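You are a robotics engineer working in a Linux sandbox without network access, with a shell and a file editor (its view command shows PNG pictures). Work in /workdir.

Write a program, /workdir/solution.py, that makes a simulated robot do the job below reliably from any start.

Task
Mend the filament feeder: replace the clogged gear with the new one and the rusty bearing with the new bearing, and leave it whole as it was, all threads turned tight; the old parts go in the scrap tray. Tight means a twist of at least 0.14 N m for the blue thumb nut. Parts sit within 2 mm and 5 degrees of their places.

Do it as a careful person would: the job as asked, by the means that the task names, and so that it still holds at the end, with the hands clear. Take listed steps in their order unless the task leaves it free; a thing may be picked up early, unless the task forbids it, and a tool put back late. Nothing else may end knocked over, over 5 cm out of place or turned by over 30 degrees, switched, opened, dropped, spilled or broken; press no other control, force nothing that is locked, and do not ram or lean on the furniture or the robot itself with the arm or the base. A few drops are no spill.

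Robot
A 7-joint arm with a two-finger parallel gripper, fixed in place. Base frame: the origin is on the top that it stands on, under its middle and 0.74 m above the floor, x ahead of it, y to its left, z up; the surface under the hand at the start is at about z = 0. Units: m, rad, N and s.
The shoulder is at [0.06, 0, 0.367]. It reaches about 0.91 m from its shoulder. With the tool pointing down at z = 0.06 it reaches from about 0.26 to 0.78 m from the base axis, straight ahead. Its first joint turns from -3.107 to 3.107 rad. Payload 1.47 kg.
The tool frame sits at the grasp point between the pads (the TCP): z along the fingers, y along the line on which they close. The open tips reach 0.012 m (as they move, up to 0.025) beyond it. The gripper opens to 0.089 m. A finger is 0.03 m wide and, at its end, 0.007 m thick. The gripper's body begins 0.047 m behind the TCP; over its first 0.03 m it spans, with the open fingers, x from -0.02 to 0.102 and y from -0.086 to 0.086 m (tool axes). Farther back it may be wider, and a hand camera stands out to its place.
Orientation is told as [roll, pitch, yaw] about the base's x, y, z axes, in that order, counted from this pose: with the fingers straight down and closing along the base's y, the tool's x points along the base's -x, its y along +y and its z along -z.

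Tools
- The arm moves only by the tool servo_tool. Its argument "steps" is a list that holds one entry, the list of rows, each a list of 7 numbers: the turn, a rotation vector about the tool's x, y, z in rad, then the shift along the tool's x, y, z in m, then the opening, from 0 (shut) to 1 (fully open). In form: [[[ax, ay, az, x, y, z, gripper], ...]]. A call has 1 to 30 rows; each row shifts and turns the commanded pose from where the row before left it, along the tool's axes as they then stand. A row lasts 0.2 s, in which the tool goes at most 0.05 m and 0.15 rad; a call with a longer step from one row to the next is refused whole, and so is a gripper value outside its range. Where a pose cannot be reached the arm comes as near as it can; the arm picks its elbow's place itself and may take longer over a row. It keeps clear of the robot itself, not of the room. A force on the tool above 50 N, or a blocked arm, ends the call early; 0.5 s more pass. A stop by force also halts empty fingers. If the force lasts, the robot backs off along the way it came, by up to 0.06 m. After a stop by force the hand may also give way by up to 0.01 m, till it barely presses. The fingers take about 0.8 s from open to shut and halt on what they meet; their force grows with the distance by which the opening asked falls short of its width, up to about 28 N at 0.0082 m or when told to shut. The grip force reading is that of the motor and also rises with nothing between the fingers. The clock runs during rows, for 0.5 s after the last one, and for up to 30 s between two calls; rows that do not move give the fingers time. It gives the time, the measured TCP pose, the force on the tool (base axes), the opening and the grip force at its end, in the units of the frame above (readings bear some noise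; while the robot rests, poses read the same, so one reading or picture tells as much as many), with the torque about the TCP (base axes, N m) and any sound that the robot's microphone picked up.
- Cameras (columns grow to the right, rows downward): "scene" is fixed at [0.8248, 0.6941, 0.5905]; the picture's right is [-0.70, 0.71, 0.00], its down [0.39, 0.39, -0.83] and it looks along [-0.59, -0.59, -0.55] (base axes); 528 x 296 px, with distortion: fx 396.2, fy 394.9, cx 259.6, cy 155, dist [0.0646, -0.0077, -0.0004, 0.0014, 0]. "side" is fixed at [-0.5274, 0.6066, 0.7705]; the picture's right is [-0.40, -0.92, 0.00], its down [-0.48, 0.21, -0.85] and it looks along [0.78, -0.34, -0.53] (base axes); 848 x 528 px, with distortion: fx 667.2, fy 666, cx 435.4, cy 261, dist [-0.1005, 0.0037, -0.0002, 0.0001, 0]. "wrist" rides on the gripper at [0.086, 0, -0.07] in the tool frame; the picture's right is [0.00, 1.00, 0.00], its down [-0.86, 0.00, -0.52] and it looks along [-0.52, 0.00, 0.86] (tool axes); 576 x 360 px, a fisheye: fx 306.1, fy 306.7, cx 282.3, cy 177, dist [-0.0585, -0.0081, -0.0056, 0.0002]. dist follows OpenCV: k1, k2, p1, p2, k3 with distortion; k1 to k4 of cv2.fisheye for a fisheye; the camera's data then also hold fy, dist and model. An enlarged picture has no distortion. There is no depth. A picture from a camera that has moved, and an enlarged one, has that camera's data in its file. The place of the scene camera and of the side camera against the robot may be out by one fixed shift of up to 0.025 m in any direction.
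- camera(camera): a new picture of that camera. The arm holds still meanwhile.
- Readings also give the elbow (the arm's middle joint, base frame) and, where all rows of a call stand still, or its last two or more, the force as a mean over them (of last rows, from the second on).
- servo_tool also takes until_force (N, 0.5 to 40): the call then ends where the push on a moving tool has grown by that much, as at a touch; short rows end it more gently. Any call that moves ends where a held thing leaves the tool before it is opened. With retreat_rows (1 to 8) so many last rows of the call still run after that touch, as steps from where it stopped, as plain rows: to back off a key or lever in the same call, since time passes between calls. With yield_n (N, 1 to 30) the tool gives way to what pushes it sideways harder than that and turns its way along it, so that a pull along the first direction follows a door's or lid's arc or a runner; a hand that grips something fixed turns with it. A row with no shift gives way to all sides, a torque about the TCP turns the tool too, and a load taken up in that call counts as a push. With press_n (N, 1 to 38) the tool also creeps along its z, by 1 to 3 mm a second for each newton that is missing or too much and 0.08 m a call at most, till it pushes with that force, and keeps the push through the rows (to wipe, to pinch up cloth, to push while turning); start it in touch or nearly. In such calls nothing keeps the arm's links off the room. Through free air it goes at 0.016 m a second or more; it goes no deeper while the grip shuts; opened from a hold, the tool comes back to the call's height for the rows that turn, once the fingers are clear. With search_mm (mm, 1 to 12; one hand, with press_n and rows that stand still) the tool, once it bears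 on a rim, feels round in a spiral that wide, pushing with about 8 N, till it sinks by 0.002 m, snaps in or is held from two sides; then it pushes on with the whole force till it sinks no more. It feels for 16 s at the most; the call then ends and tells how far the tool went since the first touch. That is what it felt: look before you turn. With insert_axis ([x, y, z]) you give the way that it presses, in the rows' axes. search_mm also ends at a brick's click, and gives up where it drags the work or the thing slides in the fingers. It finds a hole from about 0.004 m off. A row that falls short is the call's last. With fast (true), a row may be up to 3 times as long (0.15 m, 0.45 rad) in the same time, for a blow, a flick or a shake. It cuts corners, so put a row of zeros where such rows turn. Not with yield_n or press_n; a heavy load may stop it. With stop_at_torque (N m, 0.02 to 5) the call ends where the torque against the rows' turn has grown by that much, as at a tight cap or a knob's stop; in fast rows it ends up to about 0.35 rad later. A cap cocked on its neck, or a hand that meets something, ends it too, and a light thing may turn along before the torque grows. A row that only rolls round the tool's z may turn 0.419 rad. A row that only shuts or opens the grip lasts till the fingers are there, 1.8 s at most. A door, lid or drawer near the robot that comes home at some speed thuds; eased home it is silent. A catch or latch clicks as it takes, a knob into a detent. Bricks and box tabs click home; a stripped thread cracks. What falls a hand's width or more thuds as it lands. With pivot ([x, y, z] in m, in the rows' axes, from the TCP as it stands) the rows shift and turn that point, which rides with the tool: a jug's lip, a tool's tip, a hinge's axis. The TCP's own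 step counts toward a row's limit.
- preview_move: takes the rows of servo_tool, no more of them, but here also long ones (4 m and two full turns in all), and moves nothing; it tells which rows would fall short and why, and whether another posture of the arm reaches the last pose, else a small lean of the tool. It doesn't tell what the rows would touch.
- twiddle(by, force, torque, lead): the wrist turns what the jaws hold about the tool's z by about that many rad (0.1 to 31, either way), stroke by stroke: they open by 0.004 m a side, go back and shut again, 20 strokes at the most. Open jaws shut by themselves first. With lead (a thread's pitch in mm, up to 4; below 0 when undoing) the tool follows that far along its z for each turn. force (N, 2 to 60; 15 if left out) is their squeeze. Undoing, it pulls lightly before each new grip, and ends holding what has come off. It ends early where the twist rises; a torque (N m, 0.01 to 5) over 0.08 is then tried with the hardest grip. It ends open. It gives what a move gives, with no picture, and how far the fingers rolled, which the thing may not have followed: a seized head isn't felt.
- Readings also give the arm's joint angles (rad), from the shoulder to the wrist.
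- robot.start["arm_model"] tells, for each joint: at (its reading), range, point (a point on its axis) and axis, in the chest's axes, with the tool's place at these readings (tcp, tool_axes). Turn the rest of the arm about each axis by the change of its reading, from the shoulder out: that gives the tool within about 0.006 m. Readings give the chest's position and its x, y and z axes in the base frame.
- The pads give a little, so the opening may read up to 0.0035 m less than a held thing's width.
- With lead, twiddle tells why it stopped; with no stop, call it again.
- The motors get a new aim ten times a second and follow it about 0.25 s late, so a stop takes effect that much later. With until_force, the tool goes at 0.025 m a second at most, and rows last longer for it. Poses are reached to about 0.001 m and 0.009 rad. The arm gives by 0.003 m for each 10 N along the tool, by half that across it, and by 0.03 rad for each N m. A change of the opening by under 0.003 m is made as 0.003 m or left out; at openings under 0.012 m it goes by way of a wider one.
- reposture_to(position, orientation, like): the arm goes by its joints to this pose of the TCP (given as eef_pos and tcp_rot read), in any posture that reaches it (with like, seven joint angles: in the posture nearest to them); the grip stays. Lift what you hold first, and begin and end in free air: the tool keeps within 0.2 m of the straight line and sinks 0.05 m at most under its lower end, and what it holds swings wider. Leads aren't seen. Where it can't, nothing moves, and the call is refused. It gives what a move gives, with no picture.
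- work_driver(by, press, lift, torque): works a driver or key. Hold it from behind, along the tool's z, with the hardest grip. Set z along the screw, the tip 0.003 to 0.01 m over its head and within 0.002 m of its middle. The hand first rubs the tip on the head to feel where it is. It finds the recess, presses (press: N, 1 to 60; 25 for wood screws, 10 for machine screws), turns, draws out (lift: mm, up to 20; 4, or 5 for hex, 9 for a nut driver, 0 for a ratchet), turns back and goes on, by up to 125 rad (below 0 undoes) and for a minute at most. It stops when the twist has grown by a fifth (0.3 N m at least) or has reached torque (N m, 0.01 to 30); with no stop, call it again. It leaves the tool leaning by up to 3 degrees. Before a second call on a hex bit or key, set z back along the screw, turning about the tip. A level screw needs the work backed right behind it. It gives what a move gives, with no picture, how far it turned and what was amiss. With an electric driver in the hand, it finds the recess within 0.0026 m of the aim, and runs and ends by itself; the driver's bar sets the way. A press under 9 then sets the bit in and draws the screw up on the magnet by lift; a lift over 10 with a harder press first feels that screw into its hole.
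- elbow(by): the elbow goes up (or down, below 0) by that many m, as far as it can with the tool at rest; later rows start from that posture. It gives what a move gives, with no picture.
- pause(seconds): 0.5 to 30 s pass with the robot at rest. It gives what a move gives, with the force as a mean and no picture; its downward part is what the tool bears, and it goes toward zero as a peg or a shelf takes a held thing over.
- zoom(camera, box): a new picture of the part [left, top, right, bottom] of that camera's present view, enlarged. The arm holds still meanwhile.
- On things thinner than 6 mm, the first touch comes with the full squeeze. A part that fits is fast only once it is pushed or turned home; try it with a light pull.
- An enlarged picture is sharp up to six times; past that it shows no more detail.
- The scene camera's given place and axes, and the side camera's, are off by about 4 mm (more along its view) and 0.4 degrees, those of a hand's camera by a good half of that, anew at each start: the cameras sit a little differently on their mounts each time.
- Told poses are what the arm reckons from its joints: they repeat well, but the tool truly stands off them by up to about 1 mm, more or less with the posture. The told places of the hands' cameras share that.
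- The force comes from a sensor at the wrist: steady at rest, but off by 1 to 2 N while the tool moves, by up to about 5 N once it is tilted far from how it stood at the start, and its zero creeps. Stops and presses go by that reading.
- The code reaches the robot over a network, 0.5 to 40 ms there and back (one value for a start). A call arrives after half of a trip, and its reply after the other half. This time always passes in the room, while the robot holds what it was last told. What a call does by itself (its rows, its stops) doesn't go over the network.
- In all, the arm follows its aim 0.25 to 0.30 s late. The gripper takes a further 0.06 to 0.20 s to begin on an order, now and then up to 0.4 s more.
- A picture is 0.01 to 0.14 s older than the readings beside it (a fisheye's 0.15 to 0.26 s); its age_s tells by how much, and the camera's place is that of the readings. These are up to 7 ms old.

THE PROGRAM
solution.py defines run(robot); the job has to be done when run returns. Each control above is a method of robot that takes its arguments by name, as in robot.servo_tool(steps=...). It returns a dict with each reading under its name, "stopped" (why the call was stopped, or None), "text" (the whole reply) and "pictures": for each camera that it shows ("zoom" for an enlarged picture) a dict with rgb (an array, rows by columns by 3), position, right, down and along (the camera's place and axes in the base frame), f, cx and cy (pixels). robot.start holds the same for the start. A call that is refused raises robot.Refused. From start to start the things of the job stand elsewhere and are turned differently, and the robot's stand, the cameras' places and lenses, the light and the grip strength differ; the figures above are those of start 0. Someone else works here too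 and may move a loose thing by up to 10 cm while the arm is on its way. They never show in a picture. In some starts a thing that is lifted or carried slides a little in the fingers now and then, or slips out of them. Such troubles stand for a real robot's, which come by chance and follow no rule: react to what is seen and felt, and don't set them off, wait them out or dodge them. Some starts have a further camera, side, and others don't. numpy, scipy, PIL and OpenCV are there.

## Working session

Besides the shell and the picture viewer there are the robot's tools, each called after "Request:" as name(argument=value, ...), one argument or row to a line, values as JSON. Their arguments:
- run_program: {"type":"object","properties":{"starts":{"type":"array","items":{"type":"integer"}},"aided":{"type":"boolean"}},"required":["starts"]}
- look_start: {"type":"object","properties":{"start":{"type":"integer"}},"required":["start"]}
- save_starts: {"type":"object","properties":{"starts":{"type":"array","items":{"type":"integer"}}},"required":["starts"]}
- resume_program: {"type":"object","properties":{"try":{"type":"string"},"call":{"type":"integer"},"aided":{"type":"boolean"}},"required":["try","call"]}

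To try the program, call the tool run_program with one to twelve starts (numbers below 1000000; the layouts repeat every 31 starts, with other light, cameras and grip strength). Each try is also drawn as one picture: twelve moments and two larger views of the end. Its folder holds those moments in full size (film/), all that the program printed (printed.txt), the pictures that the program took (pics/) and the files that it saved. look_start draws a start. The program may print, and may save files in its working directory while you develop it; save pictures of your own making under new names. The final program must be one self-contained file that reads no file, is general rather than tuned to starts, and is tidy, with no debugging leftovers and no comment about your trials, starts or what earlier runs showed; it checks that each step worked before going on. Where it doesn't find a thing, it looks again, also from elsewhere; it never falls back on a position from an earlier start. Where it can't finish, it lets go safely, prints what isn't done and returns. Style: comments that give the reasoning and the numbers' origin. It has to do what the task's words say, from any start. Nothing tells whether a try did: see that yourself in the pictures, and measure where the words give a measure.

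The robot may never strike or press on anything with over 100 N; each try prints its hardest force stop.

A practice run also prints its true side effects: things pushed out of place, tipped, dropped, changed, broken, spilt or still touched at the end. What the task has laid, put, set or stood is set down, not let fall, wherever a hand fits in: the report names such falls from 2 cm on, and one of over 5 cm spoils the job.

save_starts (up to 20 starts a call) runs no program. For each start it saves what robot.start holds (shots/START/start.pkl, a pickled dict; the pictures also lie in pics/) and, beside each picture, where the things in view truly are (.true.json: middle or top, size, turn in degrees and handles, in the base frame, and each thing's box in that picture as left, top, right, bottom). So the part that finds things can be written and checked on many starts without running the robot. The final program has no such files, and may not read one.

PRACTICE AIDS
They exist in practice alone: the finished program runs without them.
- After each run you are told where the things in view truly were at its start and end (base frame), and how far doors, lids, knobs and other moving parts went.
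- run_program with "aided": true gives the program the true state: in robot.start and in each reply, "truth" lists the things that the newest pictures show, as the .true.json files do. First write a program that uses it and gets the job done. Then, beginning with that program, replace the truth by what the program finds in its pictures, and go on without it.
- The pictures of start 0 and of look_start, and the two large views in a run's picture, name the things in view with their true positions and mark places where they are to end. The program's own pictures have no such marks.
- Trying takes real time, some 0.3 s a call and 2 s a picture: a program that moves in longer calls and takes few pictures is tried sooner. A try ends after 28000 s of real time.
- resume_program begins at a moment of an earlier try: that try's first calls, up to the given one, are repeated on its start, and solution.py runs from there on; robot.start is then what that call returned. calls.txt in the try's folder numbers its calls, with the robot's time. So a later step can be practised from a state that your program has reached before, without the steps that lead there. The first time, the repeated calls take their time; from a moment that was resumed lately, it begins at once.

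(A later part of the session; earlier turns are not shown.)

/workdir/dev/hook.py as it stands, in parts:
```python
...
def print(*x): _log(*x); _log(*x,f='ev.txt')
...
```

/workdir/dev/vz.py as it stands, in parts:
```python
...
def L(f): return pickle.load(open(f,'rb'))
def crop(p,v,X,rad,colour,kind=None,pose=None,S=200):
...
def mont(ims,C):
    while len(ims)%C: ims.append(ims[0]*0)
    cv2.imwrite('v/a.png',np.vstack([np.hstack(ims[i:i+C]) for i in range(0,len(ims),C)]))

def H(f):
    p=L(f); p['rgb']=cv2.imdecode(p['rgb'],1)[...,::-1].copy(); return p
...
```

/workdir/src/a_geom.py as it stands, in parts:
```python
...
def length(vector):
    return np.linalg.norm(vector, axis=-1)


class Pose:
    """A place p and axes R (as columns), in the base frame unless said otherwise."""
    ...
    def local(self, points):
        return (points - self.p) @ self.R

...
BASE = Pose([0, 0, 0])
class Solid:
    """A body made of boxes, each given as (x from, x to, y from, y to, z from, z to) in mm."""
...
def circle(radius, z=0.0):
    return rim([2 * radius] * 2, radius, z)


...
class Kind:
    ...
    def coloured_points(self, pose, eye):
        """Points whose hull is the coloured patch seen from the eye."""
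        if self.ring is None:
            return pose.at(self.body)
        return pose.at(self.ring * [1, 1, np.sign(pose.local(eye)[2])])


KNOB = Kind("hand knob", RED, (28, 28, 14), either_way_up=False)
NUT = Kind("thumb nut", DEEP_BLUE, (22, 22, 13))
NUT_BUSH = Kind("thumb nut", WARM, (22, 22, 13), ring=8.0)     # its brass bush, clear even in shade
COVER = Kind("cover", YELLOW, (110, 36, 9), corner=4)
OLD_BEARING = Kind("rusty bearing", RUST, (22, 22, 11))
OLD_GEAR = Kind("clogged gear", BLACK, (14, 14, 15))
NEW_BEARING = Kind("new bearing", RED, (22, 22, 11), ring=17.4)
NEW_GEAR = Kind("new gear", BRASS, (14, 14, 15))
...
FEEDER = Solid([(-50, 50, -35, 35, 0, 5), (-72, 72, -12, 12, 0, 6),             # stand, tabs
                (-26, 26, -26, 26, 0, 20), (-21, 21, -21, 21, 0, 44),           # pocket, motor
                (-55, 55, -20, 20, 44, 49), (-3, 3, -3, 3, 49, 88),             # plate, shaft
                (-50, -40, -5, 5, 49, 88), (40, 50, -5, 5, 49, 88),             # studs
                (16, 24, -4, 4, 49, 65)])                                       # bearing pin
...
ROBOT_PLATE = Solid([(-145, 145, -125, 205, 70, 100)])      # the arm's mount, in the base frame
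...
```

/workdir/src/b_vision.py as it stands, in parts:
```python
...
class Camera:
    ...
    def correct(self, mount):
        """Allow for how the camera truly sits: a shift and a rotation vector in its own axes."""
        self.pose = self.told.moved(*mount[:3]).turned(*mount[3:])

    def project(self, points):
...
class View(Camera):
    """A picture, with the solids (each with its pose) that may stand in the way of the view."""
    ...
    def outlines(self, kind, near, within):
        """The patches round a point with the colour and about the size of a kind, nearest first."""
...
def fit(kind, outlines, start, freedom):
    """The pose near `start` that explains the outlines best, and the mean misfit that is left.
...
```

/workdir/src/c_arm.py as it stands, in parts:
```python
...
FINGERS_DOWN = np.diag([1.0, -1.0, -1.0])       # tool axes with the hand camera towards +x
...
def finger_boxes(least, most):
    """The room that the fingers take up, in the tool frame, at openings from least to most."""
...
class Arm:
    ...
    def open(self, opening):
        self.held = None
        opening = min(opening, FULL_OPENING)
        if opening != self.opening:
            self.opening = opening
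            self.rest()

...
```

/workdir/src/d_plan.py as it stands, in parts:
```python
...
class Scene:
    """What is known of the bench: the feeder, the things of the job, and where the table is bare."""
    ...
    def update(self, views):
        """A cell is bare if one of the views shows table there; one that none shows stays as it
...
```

Request:
run_program(
  starts=[0,11,13],
  aided=true,
)

```text
start 0: the program ran to its end; ended at 435 s after 314 calls; force stops 0; side effects: none; picture: runs/022_start0/film.png
truly, at the start (base frame, m): new gear middle [0.405, 0.263, 0.008], turned 177.0 degrees; new bearing middle [0.455, 0.369, 0.006], turned -163.0 degrees; feeder cover middle [0.38, 0.175, 0.072], turned 180.0 degrees; blue thumb nut middle [0.425, 0.175, 0.082], turned 180.0 degrees; blue thumb nut middle [0.335, 0.175, 0.082], turned 180.0 degrees; red hand knob middle [0.38, 0.175, 0.085], turned 180.0 degrees; feeder scrap top [0.265, 0.128, 0.004], turned -60.0 degrees; leaflet middle [0.393, -0.111, 0.133], turned -168.0 degrees; scrap tray middle [0.265, 0.128, 0.014], turned -60.0 degrees; spares block middle [0.58, 0.215, 0.006], turned 180.0 degrees
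truly, at the end (base frame, m): new gear middle [0.405, 0.263, 0.008], turned 177.0 degrees; new bearing middle [0.455, 0.369, 0.006], turned -163.0 degrees; feeder cover middle [0.209, 0.253, 0.005], turned -122.0 degrees; blue thumb nut middle [0.395, 0.07, 0.007], turned -172.0 degrees; blue thumb nut middle [0.464, 0.25, 0.007], turned -162.0 degrees; red hand knob middle [0.345, 0.265, 0.007], turned -148.0 degrees; clogged gear middle [0.38, 0.175, 0.057], turned 180.0 degrees; rusty bearing middle [0.36, 0.175, 0.057], turned 180.0 degrees; feeder scrap top [0.265, 0.128, 0.004], turned -60.0 degrees; scrap tray middle [0.265, 0.128, 0.014], turned -60.0 degrees; pleated filter middle [-0.09, 0.2, 0.025], turned -178.0 degrees; filter grille middle [-0.11, 0.285, 0.025], turned -177.0 degrees; spares block middle [0.58, 0.215, 0.006], turned 180.0 degrees; leaflet middle [0.393, -0.111, 0.133], turned -168.0 degrees; carbon cartridge middle [-0.175, 0.29, 0.025], turned -175.0 degrees; filter fan middle [-0.17, 0.17, 0.025], turned 178.0 degrees

start 11: the program ran to its end; ended at 648 s after 446 calls; force stops 0; side effects: feeder nut is still touched; picture: runs/022_start11/film.png
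truly, at the start (base frame, m): new gear middle [0.301, 0.2, 0.008], turned 174.0 degrees; new bearing middle [0.414, 0.145, 0.009], turned -132.0 degrees; feeder cover middle [0.35, 0.103, 0.072], turned 45.0 degrees; blue thumb nut middle [0.318, 0.071, 0.082], turned 45.0 degrees; blue thumb nut middle [0.382, 0.134, 0.082], turned 45.0 degrees; red hand knob middle [0.35, 0.103, 0.085], turned 45.0 degrees; feeder scrap top [0.491, 0.286, 0.004], turned 45.0 degrees; scrap tray middle [0.491, 0.286, 0.014], turned 45.0 degrees; spares block middle [0.237, -0.067, 0.006], turned 45.0 degrees; leaflet middle [0.225, 0.412, 0.133], turned 35.0 degrees
truly, at the end (base frame, m): new gear middle [0.301, 0.2, 0.008], turned 174.0 degrees; new bearing middle [0.414, 0.145, 0.009], turned -132.0 degrees; feeder cover middle [0.35, 0.103, 0.072], turned 45.0 degrees; blue thumb nut middle [0.461, 0.099, 0.007], turned 66.0 degrees; blue thumb nut middle [0.38, 0.211, 0.01], turned 85.0 degrees; red hand knob middle [0.419, 0.037, 0.007], turned -9.0 degrees; feeder scrap top [0.491, 0.286, 0.004], turned 45.0 degrees; scrap tray middle [0.491, 0.286, 0.014], turned 45.0 degrees; leaflet middle [0.225, 0.412, 0.133], turned 35.0 degrees; spares block middle [0.237, -0.067, 0.006], turned 45.0 degrees; pleated filter middle [0.7, 0.417, 0.025], turned 47.0 degrees; filter grille middle [0.774, 0.371, 0.025], turned 48.0 degrees

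start 13: the program ran to its end; ended at 463 s after 338 calls; force stops 0; side effects: none; picture: runs/022_start13/film.png
truly, at the start (base frame, m): new gear middle [0.526, 0.319, 0.008], turned 180.0 degrees; new bearing middle [0.452, 0.433, 0.006], turned 175.0 degrees; feeder cover middle [0.43, 0.275, 0.072], turned -180.0 degrees; blue thumb nut middle [0.475, 0.275, 0.082], turned -180.0 degrees; blue thumb nut middle [0.385, 0.275, 0.082], turned -180.0 degrees; red hand knob middle [0.43, 0.275, 0.085], turned -180.0 degrees; feeder scrap top [0.2, 0.245, 0.004], turned -180.0 degrees; leaflet middle [0.483, 0.004, 0.133], turned -165.0 degrees; scrap tray middle [0.2, 0.245, 0.014], turned -180.0 degrees; spares block middle [0.63, 0.315, 0.006], turned -180.0 degrees
truly, at the end (base frame, m): new gear middle [0.526, 0.319, 0.008], turned 180.0 degrees; new bearing middle [0.452, 0.433, 0.006], turned 175.0 degrees; feeder cover middle [0.309, 0.376, 0.005], turned -120.0 degrees; blue thumb nut middle [0.359, 0.194, 0.007], turned -163.0 degrees; blue thumb nut middle [0.43, 0.18, 0.007], turned 60.0 degrees; red hand knob middle [0.427, 0.367, 0.007], turned -143.0 degrees; clogged gear middle [0.43, 0.275, 0.057], turned -180.0 degrees; rusty bearing middle [0.41, 0.275, 0.057], turned -180.0 degrees; feeder scrap top [0.2, 0.245, 0.004], turned -180.0 degrees; scrap tray middle [0.2, 0.245, 0.014], turned -180.0 degrees; spares block middle [0.63, 0.315, 0.006], turned -180.0 degrees; pleated filter middle [-0.04, 0.3, 0.025], turned -178.0 degrees; filter grille middle [-0.06, 0.385, 0.025], turned -177.0 degrees; leaflet middle [0.483, 0.004, 0.133], turned -165.0 degrees
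```

```bash
cd /workdir && for s in 0 11 13; do echo == $s; cut -c1-170 runs/022_start$s/ev.txt; done
```

```text
== 0
[20 23s] calib [ 0.4  2.6  0.6  2.7 -3.8  2.5] 0.09 tilt 0/0 err [-0.2  0.4  0. ] 0.08
[40 45s] measure new gear [0.477 0.365 0.061] NONE
[46 51s] measure new gear [ 0.399  0.263 -0.001] tilt 0/0 err [-0.5  0.9 -0.5]
[60 60s] measure new bearing [0.455 0.37  0.006] tilt 0/0 err [-0.2 -0.  -0.5]
[74 70s] measure scrap tray [0.259 0.126 0.014] tilt 0/0 err [-1.4 -0.2  0. ]
[86 90s] grip hand knob [ 0.  18.9]  tilt 0/1 err [ 0.2 -0.4  5.7]
[86 90s] choose hand knob [ 0.382  0.026 -0.    -0.    -0.017] 0.038 0.0s
[89 92s] grip hand knob [ 0.9 30.5] SLID tilt 1/1 err [ 0.2  0.6 -5.3]
[89 92s] Again: the hand knob slid in the fingers.
[91 94s] grip hand knob [ 0.6 22.6] SLID tilt 1/1 err [0.1 0.5 2.3]
[91 94s] choose hand knob [ 0.389  0.03  -0.    -0.    -0.035] 0.038 0.0s
[94 97s] grip hand knob [ 0.6 22.6]  tilt 1/0 err [0.6 1.  2.4]
[165 214s] grip thumb nut [ 1.  23.4]  tilt 3/0 err [ 0.1 -0.2  0.7]
[165 214s] choose thumb nut [ 0.388  0.031 -0.    -0.    -0.035] 0.032 0.0s
[167 215s] Again: the spot on the table is no longer free.
[169 217s] grip thumb nut [ 2.6 21.7]  tilt 2/0 err [1.4 1.1 3.2]
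[169 217s] choose thumb nut [ 0.473  0.029 -0.    -0.     0.03 ] 0.032 0.0s
[172 219s] grip thumb nut [ 2.3 22.3]  tilt 2/0 err [1.3 0.5 2.4]
[244 336s] grip thumb nut [ 0.4 24.1]  tilt 4/0 err [-0.  -0.4  0.2]
[244 336s] choose thumb nut [ 0.34   0.03   0.067 -0.004 -0.055] 0.032 0.0s
[247 338s] grip thumb nut [-0.  24.6]  tilt 4/1 err [-0.8  0.3  0. ]
[269 373s] grip cover [ 0.6 17.6] SLID tilt 2/0 err [ 0.2 -0.1  2.6]
[269 373s] choose cover [ 0.329  0.024 -0.    -0.    -0.126] 0.046 0.0s
[271 376s] Again: the spot on the table is no longer free.
[273 379s] grip cover [ 0.4 17.5]  tilt 3/0 err [-0.1 -0.   3.1]
[273 379s] choose cover [ 0.465  0.025 -0.    -0.    -0.045] 0.046 0.0s
[275 381s] Again: the spot on the table is no longer free.
[277 383s] grip cover [ 0.5 17.3]  tilt 3/0 err [0.5 0.6 3.6]
[277 383s] choose cover [ 0.316  0.025 -0.    -0.     0.08 ] 0.046 0.0s
[279 387s] Again: the spot on the table is no longer free.
[281 391s] grip cover [ 0.1 17.3]  tilt 4/0 err [-0.2 -0.3  3.8]
[281 391s] choose cover [ 0.335  0.025  0.061 -0.    -0.006] 0.046 0.0s
[283 394s] Again: the spot on the table is no longer free.
[285 396s] grip cover [ 0.4 17.4]  tilt 2/0 err [-0.4  0.2  3.3]
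[285 396s] choose cover [ 0.321  0.024 -0.    -0.    -0.062] 0.046 0.0s
[287 400s] Again: the spot on the table is no longer free.
[289 404s] grip cover [ 0.6 17.6]  tilt 2/0 err [-0.1  0.2  2.5]
[289 404s] choose cover [ 0.338  0.025 -0.    -0.    -0.018] 0.046 0.0s
[291 406s] Again: the spot on the table is no longer free.
[293 409s] grip cover [ 0.2 17.4]  tilt 3/0 err [-0.4  0.4  3.3]
[293 409s] choose cover [ 0.321  0.025 -0.    -0.    -0.077] 0.046 0.0s
[295 412s] Again: the spot on the table is no longer free.
[297 416s] grip cover [ 0.2 20.4]  tilt 4/0 err [-0.1  0.2  4. ]
[297 416s] choose cover [ 0.337  0.025  0.067 -0.001 -0.018] 0.046 0.0s
[299 419s] Again: the spot on the table is no longer free.
[299 419s] choose cover [ 0.315  0.025  0.067 -0.005 -0.079] 0.046 0.0s
[301 421s] Again: the spot on the table is no longer free.
[301 421s] choose cover [ 0.337  0.025  0.067 -0.001 -0.018] 0.046 0.0s
[303 423s] Again: the spot on the table is no longer free.
[303 423s] choose cover [ 0.32   0.025  0.067 -0.005 -0.077] 0.046 0.0s
[305 425s] Again: the spot on the table is no longer free.
[305 425s] choose cover [ 0.342  0.025  0.067 -0.001 -0.011] 0.046 0.0s
[307 427s] Again: the spot on the table is no longer free.
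[307 427s] choose cover [ 0.32   0.025  0.067 -0.005 -0.077] 0.046 0.0s
[309 429s] Again: the spot on the table is no longer free.
[309 429s] choose cover [ 0.342  0.025  0.067 -0.001 -0.011] 0.046 0.0s
[311 431s] Again: the spot on the table is no longer free.
[311 431s] choose cover [ 0.32   0.025  0.067 -0.005 -0.077] 0.046 0.0s
[313 433s] Again: the spot on the table is no longer free.
[313 433s] choose cover [ 0.342  0.025  0.067 -0.001 -0.011] 0.046 0.0s
[314 435s] Again: the cover left the fingers.
[314 435s] Stopped, as it failed 8 times. Not done: take off the cover; find the rusty bearing; put the rusty bearing in the scrap tray; put the clogged gear in the scrap
== 11
[20 22s] calib [ 1.6 -0.9 -2.1  2.6 -1.4  2.3] 0.1 tilt 0/0 err [ 0.3 -1.1  0. ] 44.71
[34 35s] measure new gear [0.297 0.201 0.002] tilt 0/0 err [ 0.5 -0.9 -0.5]
[48 46s] measure new bearing [0.412 0.145 0.011] tilt 21/19 err [-0.2 -0.3 -0.3]
[62 55s] measure scrap tray [0.488 0.287 0.014] tilt 0/0 err [-0.  -0.7  0. ]
[74 75s] grip hand knob [-4.4 30.1] SLID tilt 2/1 err [-3.1 -2.6 -4.8]
[74 75s] choose hand knob [ 0.362  0.038 -0.    -0.     0.102] 0.038 0.0s
[77 77s] grip hand knob [-2.2 28.3]  tilt 1/1 err [-2.1 -0.2 -3.6]
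[83 91s] Again: nothing bears the hand knob.
[86 96s] grip hand knob [-4.  29.7]  tilt 3/1 err [-3.  -3.4 -4.9]
[86 96s] choose hand knob [ 0.361  0.037 -0.    -0.     0.102] 0.038 0.0s
[89 98s] grip hand knob [-2.9 29.5]  tilt 4/1 err [-3.  -0.7 -4.1]
[95 111s] Again: nothing bears the hand knob.
[98 116s] grip hand knob [-3.1 28.6]  tilt 1/0 err [-2.5 -2.4 -3.4]
[98 116s] choose hand knob [ 0.36   0.036 -0.    -0.     0.103] 0.038 0.0s
[101 119s] grip hand knob [-3.5 30.2]  tilt 5/1 err [-4.2 -0.  -5.5]
[173 236s] grip thumb nut [-4.9 28.6] SLID tilt 5/0 err [-4.5 -0.9 -4.6]
[173 236s] choose thumb nut [0.36  0.035 0.086 0.01  0.116] 0.032 0.0s
[175 238s] Again: the spot on the table is no longer free.
[177 240s] grip thumb nut [-10.3  33.3] SLID tilt 9/0 err [-9.6 -2.8 -9.6]
[177 240s] choose thumb nut [ 0.412  0.041  0.16  -0.003 -0.021] 0.032 0.0s
[180 241s] grip thumb nut [-7.9 31.2] SLID tilt 9/0 err [-7.5 -2.2 -6.5]
[180 241s] Again: the thumb nut slid in the fingers.
[182 243s] grip thumb nut [-7.7 30.8]  tilt 8/0 err [-6.6 -1.6 -6.3]
[182 243s] choose thumb nut [ 0.415  0.038  0.149 -0.004 -0.024] 0.032 0.0s
[185 245s] grip thumb nut [-6.9 29.8]  tilt 8/0 err [-6.1 -1.6 -5.5]
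[191 258s] Again: nothing bears the thumb nut.
[195 264s] grip thumb nut [-8.3 31.4]  tilt 8/0 err [-7.2 -2.2 -6.9]
[195 264s] choose thumb nut [ 0.411  0.039  0.143 -0.003 -0.021] 0.032 0.0s
[198 266s] grip thumb nut [-6.4 29.7]  tilt 7/0 err [-5.8 -1.3 -5.8]
[204 279s] Again: nothing bears the thumb nut.
[208 285s] grip thumb nut [-8.  30.9]  tilt 8/0 err [-7.1 -2.1 -6.9]
[208 285s] choose thumb nut [ 0.411  0.038  0.137 -0.003 -0.021] 0.032 0.0s
[211 287s] grip thumb nut [-5.2 28.4] SLID tilt 7/0 err [-4.3 -1.3 -4.2]
[211 287s] Again: the thumb nut slid in the fingers.
[213 288s] grip thumb nut [-6.6 30. ]  tilt 7/0 err [-6.2 -1.3 -5.4]
[213 288s] choose thumb nut [ 0.41   0.037  0.123 -0.003 -0.021] 0.032 0.0s
[216 290s] grip thumb nut [-6.7 29.9]  tilt 8/0 err [-6.2 -1.3 -5.7]
[222 303s] Again: nothing bears the thumb nut.
[226 309s] grip thumb nut [-6.8 29.8]  tilt 8/0 err [-6.2 -1.7 -5.4]
[226 309s] choose thumb nut [ 0.41   0.037  0.132 -0.003 -0.021] 0.032 0.0s
[229 311s] grip thumb nut [-6.4 29.3]  tilt 7/0 err [-5.1 -1.4 -4.5]
[302 426s] grip thumb nut [-7.1 30.8] SLID tilt 6/0 err [-5.8 -2.3 -5.5]
[302 426s] choose thumb nut [ 0.411  0.038  0.105 -0.002 -0.021] 0.032 0.0s
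[304 427s] Again: the spot on the table is no longer free.
[306 429s] grip thumb nut [-7.2 31.3]  tilt 8/0 err [-6.5 -2.3 -6.3]
[306 429s] choose thumb nut [ 0.375  0.038  0.131 -0.023 -0.176] 0.032 0.0s
[309 430s] grip thumb nut [-7.6 31.2]  tilt 8/0 err [-6.2 -3.7 -6. ]
[315 444s] Again: nothing bears the thumb nut.
[319 450s] grip thumb nut [-7.4 31.4]  tilt 8/1 err [-6.6 -2.6 -6.3]
[319 450s] choose thumb nut [ 0.38   0.039  0.14  -0.029 -0.201] 0.032 0.0s
[322 451s] grip thumb nut [-10.6  34. ] SLID tilt 10/0 err [-8.6 -5.5 -9.1]
[322 451s] Again: the thumb nut slid in the fingers.
[324 453s] grip thumb nut [-11.3  35.2]  tilt 11/1 err [-10.3  -3.8 -10.1]
[324 453s] choose thumb nut [ 0.382  0.043  0.182 -0.037 -0.199] 0.032 0.0s
[327 454s] grip thumb nut [-8.  31.8] SLID tilt 9/1 err [-5.6 -4.2 -6.5]
[327 454s] Again: the thumb nut slid in the fingers.
[329 456s] grip thumb nut [-8.  31.8]  tilt 9/1 err [-6.8 -2.7 -6.6]
[329 456s] choose thumb nut [ 0.38   0.039  0.163 -0.033 -0.201] 0.032 0.0s
[332 458s] grip thumb nut [-8.4 31.9]  tilt 9/1 err [-6.6 -4.1 -6.8]
[338 471s] Again: nothing bears the thumb nut.
[342 477s] grip thumb nut [-12.3  35.7] SLID tilt 11/1 err [-10.4  -4.  -10.4]
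[342 477s] choose thumb nut [ 0.382  0.044  0.183 -0.037 -0.198] 0.032 0.0s
[345 479s] grip thumb nut [-9.1 32. ] SLID tilt 10/1 err [-6.6 -4.2 -6.7]
[345 479s] Again: the thumb nut slid in the fingers.
[347 480s] grip thumb nut [-11.2  34.5] SLID tilt 10/1 err [-10.2  -4.1  -9.3]
[347 480s] choose thumb nut [ 0.382  0.042  0.175 -0.036 -0.199] 0.032 0.0s
[350 482s] grip thumb nut [-8.1 31.6] SLID tilt 10/1 err [-6.6 -4.2 -6.3]
[350 482s] Again: the thumb nut slid in the fingers.
[352 483s] grip thumb nut [-9.7 33.3]  tilt 9/1 err [-7.9 -3.4 -8.2]
[352 483s] choose thumb nut [ 0.381  0.041  0.16  -0.033 -0.2  ] 0.032 0.0s
[355 485s] grip thumb nut [-9.6 33.3]  tilt 10/1 err [-7.8 -5.  -7.8]
[360 498s] Again: nothing bears the thumb nut.
[362 501s] choose thumb nut [0.379 0.041 0.177 0.013 0.074] 0.032 0.0s
[365 503s] grip thumb nut [-10.8  34.1]  tilt 11/1 err [-8.6 -5.9 -9.4]
[370 515s] Again: nothing bears the thumb nut.
[372 519s] choose thumb nut [ 0.381  0.042  0.183 -0.037 -0.199] 0.032 0.0s
[375 521s] grip thumb nut [-10.8  34.1]  tilt 11/1 err [-8.3 -5.3 -8.7]
[381 534s] Again: nothing bears the thumb nut.
[383 538s] choose thumb nut [ 0.381  0.042  0.183 -0.037 -0.199] 0.032 0.0s
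[386 539s] grip thumb nut [-11.2  34.2]  tilt 11/1 err [-8.4 -5.7 -8.6]
[392 553s] Again: nothing bears the thumb nut.
[394 557s] choose thumb nut [ 0.381  0.042  0.193 -0.039 -0.199] 0.032 0.0s
[397 558s] grip thumb nut [-11.5  34.6]  tilt 12/0 err [-9.1 -6.5 -9.9]
[403 572s] Again: nothing bears the thumb nut.
[405 576s] choose thumb nut [ 0.381  0.043  0.197 -0.04  -0.198] 0.032 0.0s
[408 577s] grip thumb nut [-9.9 32.9]  tilt 11/0 err [-7.9 -5.3 -7.9]
[414 591s] Again: nothing bears the thumb nut.
[416 595s] choose thumb nut [ 0.381  0.041  0.184 -0.038 -0.199] 0.032 0.0s
[419 596s] grip thumb nut [-9.9 32.9]  tilt 11/1 err [-7.8 -4.5 -7.8]
[425 610s] Again: nothing bears the thumb nut.
[427 614s] choose thumb nut [ 0.381  0.041  0.184 -0.038 -0.199] 0.032 0.0s
[430 616s] grip thumb nut [-9.1 32.5]  tilt 10/0 err [-6.7 -5.3 -7.7]
[436 630s] Again: nothing bears the thumb nut.
[438 634s] choose thumb nut [ 0.38   0.04   0.174 -0.036 -0.2  ] 0.032 0.0s
[441 635s] grip thumb nut [-10.8  34.3]  tilt 11/1 err [-8.  -5.8 -9.3]
[446 648s] Again: nothing bears the thumb nut.
[446 648s] Stopped, as it failed 8 times. Not done: take off the thumb nut; take off the cover; find the rusty bearing; put the rusty bearing in the scrap tray; put the c
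== 13
[20 23s] calib [ 1.2  0.1  2.3  2.7 -6.   0.2] 0.08 tilt 0/0 err [-1.1 -0.2  0. ] -0.08
[34 35s] measure new gear [ 0.52   0.315 -0.015] tilt 0/0 err [-0.8  0.1 -0.5]
[54 55s] measure new bearing [0.47  0.088 0.003] NONE
[60 62s] measure new bearing [0.452 0.434 0.009] tilt 0/0 err [-0.9 -0.5 -0.5]
[82 75s] measure scrap tray [0.194 0.244 0.014] tilt 0/0 err [-1.4 -1.2  0. ]
[92 94s] grip hand knob [-2.  27.1] SLID tilt 0/2 err [-3.3  0.6 -2.4]
[92 94s] choose hand knob [ 0.517  0.034 -0.    -0.     0.001] 0.038 0.0s
[95 96s] grip hand knob [-2.  26.7]  tilt 2/2 err [-2.8 -1.7 -2.9]
[172 223s] grip thumb nut [-2.7 23.6]  tilt 5/0 err [-2.6 -1.4 -1.2]
[172 223s] choose thumb nut [ 0.52   0.03   0.077 -0.    -0.006] 0.032 0.0s
[174 224s] Again: the spot on the table is no longer free.
[176 226s] grip thumb nut [-3.1 23.5]  tilt 5/0 err [-3.3 -1.7 -1.2]
[176 226s] choose thumb nut [ 0.462  0.03   0.087 -0.015 -0.167] 0.032 0.0s
[179 228s] grip thumb nut [ 0.1 20.9] SLID tilt 2/0 err [-0.1  0.6  0.9]
[179 228s] Again: the thumb nut slid in the fingers.
[181 229s] grip thumb nut [-1.5 22.1]  tilt 3/0 err [-1.5 -0.4  0.4]
[181 229s] choose thumb nut [ 0.411  0.029  0.062 -0.004 -0.07 ] 0.032 0.0s
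[184 231s] grip thumb nut [-1.7 22.4]  tilt 4/0 err [-1.8 -0.6 -0.2]
[257 350s] grip thumb nut [ 0.1 24. ]  tilt 2/0 err [-0.3  0.1  0.9]
[257 350s] choose thumb nut [ 0.408  0.031 -0.    -0.    -0.054] 0.032 0.0s
[259 352s] Again: the spot on the table is no longer free.
[261 354s] grip thumb nut [ 0.2 23.3]  tilt 3/0 err [-0.2  0.4  1.4]
[261 354s] choose thumb nut [ 0.357  0.03  -0.    -0.     0.054] 0.032 0.0s
[264 356s] grip thumb nut [-0.1 24.2]  tilt 3/0 err [-0.9 -0.4  1.1]
[284 387s] grip cover [-1.1 22.5]  tilt 2/0 err [-1.9  0.8 -1.5]
[284 387s] choose cover [ 0.451  0.029 -0.    -0.    -0.063] 0.046 0.0s
[286 390s] Again: the spot on the table is no longer free.
[288 392s] grip cover [-0.7 20.6]  tilt 2/0 err [-1.6  0.5 -0.3]
[288 392s] choose cover [ 0.434  0.027 -0.    -0.     0.008] 0.046 0.0s
[290 396s] Again: the spot on the table is no longer free.
[292 399s] grip cover [-1.  21.6]  tilt 2/1 err [-1.6  0.6 -1.3]
[292 399s] choose cover [ 0.451  0.028 -0.    -0.    -0.063] 0.046 0.0s
[294 402s] Again: the spot on the table is no longer free.
[296 404s] grip cover [-1.2 22.5]  tilt 2/0 err [-2.2  0.5 -2.4]
[296 404s] choose cover [ 0.435  0.029 -0.    -0.     0.008] 0.046 0.0s
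[298 407s] Again: the spot on the table is no longer free.
[300 411s] grip cover [-0.9 21.8]  tilt 2/0 err [-1.6  0.5 -1.6]
[300 411s] choose cover [ 0.451  0.028 -0.    -0.    -0.063] 0.046 0.0s
[302 413s] Again: the spot on the table is no longer free.
[304 416s] grip cover [-0.8 20.5]  tilt 2/1 err [-1.5  0.3 -0.3]
[304 416s] choose cover [ 0.435  0.027 -0.    -0.     0.008] 0.046 0.0s
[306 419s] Again: the spot on the table is no longer free.
[308 422s] grip cover [-1.2 23.4] SLID tilt 2/0 err [-2.   0.2 -2.9]
[308 422s] choose cover [ 0.451  0.03  -0.    -0.    -0.063] 0.046 0.0s
[310 425s] Again: the spot on the table is no longer free.
[312 428s] grip cover [-1.  22.9]  tilt 2/1 err [-2.2 -0.  -2.2]
[312 428s] choose cover [ 0.435  0.029 -0.    -0.     0.008] 0.046 0.0s
[314 431s] Again: the spot on the table is no longer free.
[314 431s] choose cover [ 0.451  0.029 -0.    -0.    -0.063] 0.046 0.0s
[316 433s] Again: the spot on the table is no longer free.
[316 433s] choose cover [ 0.435  0.029 -0.    -0.     0.008] 0.046 0.0s
[318 435s] Again: the spot on the table is no longer free.
[318 435s] choose cover [ 0.451  0.029 -0.    -0.    -0.063] 0.046 0.0s
[320 437s] Again: the spot on the table is no longer free.
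[320 437s] choose cover [ 0.435  0.029 -0.    -0.     0.008] 0.046 0.0s
[322 439s] Again: the spot on the table is no longer free.
[322 439s] choose cover [ 0.451  0.029 -0.    -0.    -0.063] 0.046 0.0s
[324 441s] Again: the spot on the table is no longer free.
[324 441s] choose cover [ 0.435  0.029 -0.    -0.     0.008] 0.046 0.0s
[326 443s] Again: the spot on the table is no longer free.
[326 443s] choose cover [ 0.451  0.029 -0.    -0.    -0.063] 0.046 0.0s
[329 445s] grip cover [-0.6 20.5]  tilt 0/0 err [-0.3 -0.1  0.5]
[338 463s] Stopped, as it failed 8 times. Not done: take off the cover; find the rusty bearing; put the rusty bearing in the scrap tray; put the clogged gear in the scrap
```

```bash
cd /workdir && cat > dev/t8.py <<'EOF'
exec(open('dev/vz.py').read()+open('src/c_arm.py').read()+open('src/d_plan.py').read())
K={k.name:k for k in(KNOB,NUT,COVER,NEW_GEAR,NEW_BEARING,OLD_GEAR,OLD_BEARING)}
ims=[]
for d,n in(('022_start0',167),('022_start0',271),('022_start13',174),('022_start13',286)):
    p=H(f'runs/{d}/p{n:04d}.pkl');F=Pose(*p['feeder']);T=Pose(*p['tcp']);g=p['opening']
    v=View(p,[(FEEDER,F),(ROBOT_PLATE,BASE),(Solid(np.array(finger_boxes(g,g))+[-2,2]*3),T),(K[p['held']].solid,T@Pose(*p['grip']))]);v.correct(p['mount'])
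    sc=Scene(F,[]);sc.bare[:]=True;sc.update([v])
    im=p['rgb'][...,::-1].copy();im=cv2.resize(im,None,fx=1.25,fy=1.25)
    for u in v.project(sc.cells[~sc.bare]): cv2.circle(im,tuple((u*1.25).round().astype(int)),1,(0,255,0),-1)
    ims.append(im)
mont(ims,2)
for f in sorted(glob.glob('runs/022_start0/p0*.pkl')):
    p=L(f)
    if p.get('held')=='cover' and 'check' not in p['who']:
        t=[t for t in p['truth'] if t['name']=='feeder cover'][0];print(f[-8:-4],(Pose(*p['tcp']).local(np.array(t['centre']))*1000).round(),t['tilt'],end='; ')
EOF
python dev/t8.py
```

```text
0271 [ 0.  0. 21.] 0; 0275 [ 0.  1. 20.] 0; 0279 [-0. -0. 21.] 0; 0283 [ 0.  1. 21.] 0; 0287 [ 0.  0. 21.] 0; 0291 [-0.  0. 21.] 0; 0295 [-0. -0. 21.] 0; 0299 [ 0.  0. 25.] 0; 0301 [ 0.  0. 24.] 0; 0303 [-0.  0. 24.] 0; 0305 [ 1.  0. 24.] 0; 0307 [ 0.  0. 24.] 0; 0309 [ 0.  1. 24.] 0; 0311 [-0.  0. 24.] 0; 0313 [-0.  0. 24.] 0; 
```

View /workdir/v/a.png

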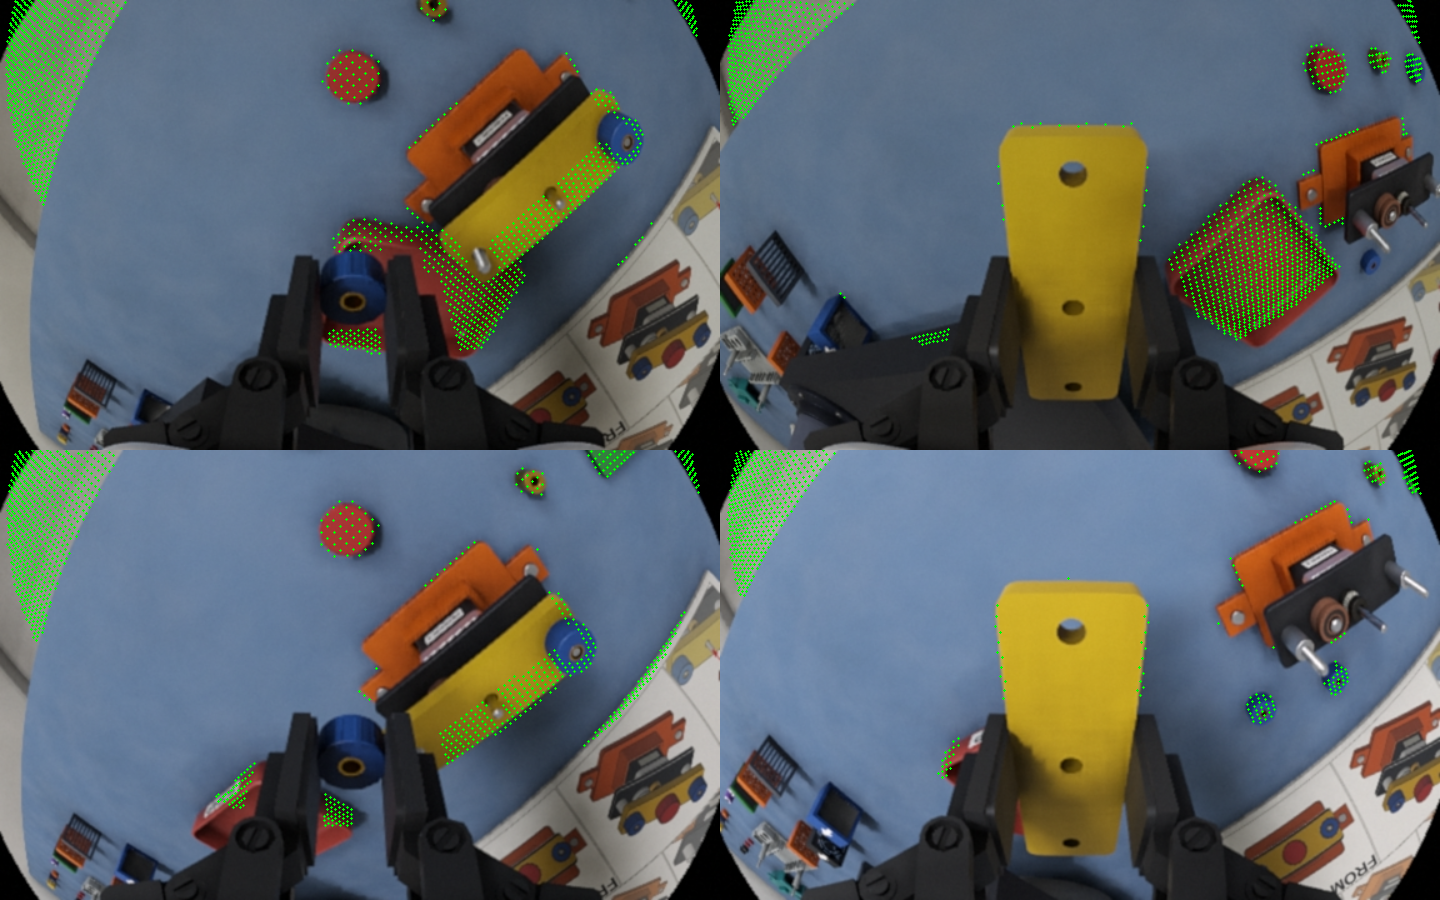

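```bash
cd /workdir && cat > dev/t9.py <<'EOF'
exec(open('dev/vz.py').read()+open('src/c_arm.py').read()+open('src/d_plan.py').read())
K={k.name:k for k in(KNOB,NUT_BUSH,COVER,NEW_GEAR,NEW_BEARING,OLD_GEAR,OLD_BEARING)}
NM={'hand knob':'red hand knob','thumb nut':'blue thumb nut','cover':'feeder cover'}
ims=[]
for d in sys.argv[1:]:
  res={}
  for f in sorted(glob.glob(f'{d}/p0*.pkl')):
    p=L(f)
    if 'check_grip' not in p['who']: continue
    p=H(f);F=Pose(*p['feeder']);T=Pose(*p['tcp']);g=p['opening'];kind=K[p['held']]
    v=View(p,[(FEEDER,F),(Solid(np.array(finger_boxes(g,g))+[-2,2]*3),T)]);v.correct(p['mount'])
    c=[np.array(t['centre']) for t in p['truth'] or [] if t['name']==NM.get(kind.name,kind.name)]
    if not c: continue
    X=min(c,key=lambda c:length(c-T.p));z=T.local(X)[2]
    E=T@Pose([0,0,z],FINGERS_DOWN)
    O=v.outlines(kind,kind.coloured_points(E,v.pose.p).mean(0),kind.length/4+.015)
    P=None;r=res.setdefault(kind.name,[])
    if O:
        P,m=fit(kind,O[:1],E,(0,0,10,0,0 if kind.round else 10,0))
        r.append(f"{(T.local(P.p)[2]-z)*1000:.1f}({m*1000:.1f})"+(f"{np.degrees(P.tilt):.0f}" if not kind.round else ''))
    else: r.append('none')
    if len(r)<=2: ims.append(crop(p,v,X,kind.length*.75,kind.colour,kind,P,S=230))
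  for k,r in res.items(): print(d[5:],k,' '.join(r[:9]))
mont(ims,6)
EOF
python dev/t9.py runs/022_*
```

```text
022_start0 hand knob -12.9(5.6) 0.0(0.0) -1.4(0.6) none
022_start0 thumb nut 0.7(0.2) -0.1(0.2) 0.3(0.4) 0.7(0.3) 0.5(0.4)
022_start0 cover 1.5(0.2)1 -0.2(0.2)0 0.1(0.2)0 -2.6(0.3)2 -0.1(0.2)0 1.3(0.2)1 -2.0(0.1)2 -2.1(0.3)2
022_start11 hand knob 0.0(0.6) 0.9(0.3) 0.7(0.5) 0.7(0.4) 0.3(0.5) 1.5(0.4)
022_start11 thumb nut 0.3(0.3) 0.3(0.5) -0.4(0.3) -0.5(0.3) -0.5(0.3) -0.6(0.4) 0.2(0.2) -0.2(0.4) -0.2(0.2)
022_start13 hand knob 0.2(0.4) 0.7(0.3)
022_start13 thumb nut -0.9(0.3) -1.2(0.2) -0.6(0.1) -1.4(0.2) -1.0(0.2) -0.5(0.1) -0.9(0.1) -0.8(0.2)
022_start13 cover -5.0(0.8)11 -2.6(0.5)3 -4.8(0.6)10 -1.4(0.8)1 -1.4(0.6)2 -5.0(0.5)8 -1.0(0.8)2 -0.9(0.7)1 -1.9(0.3)1
```

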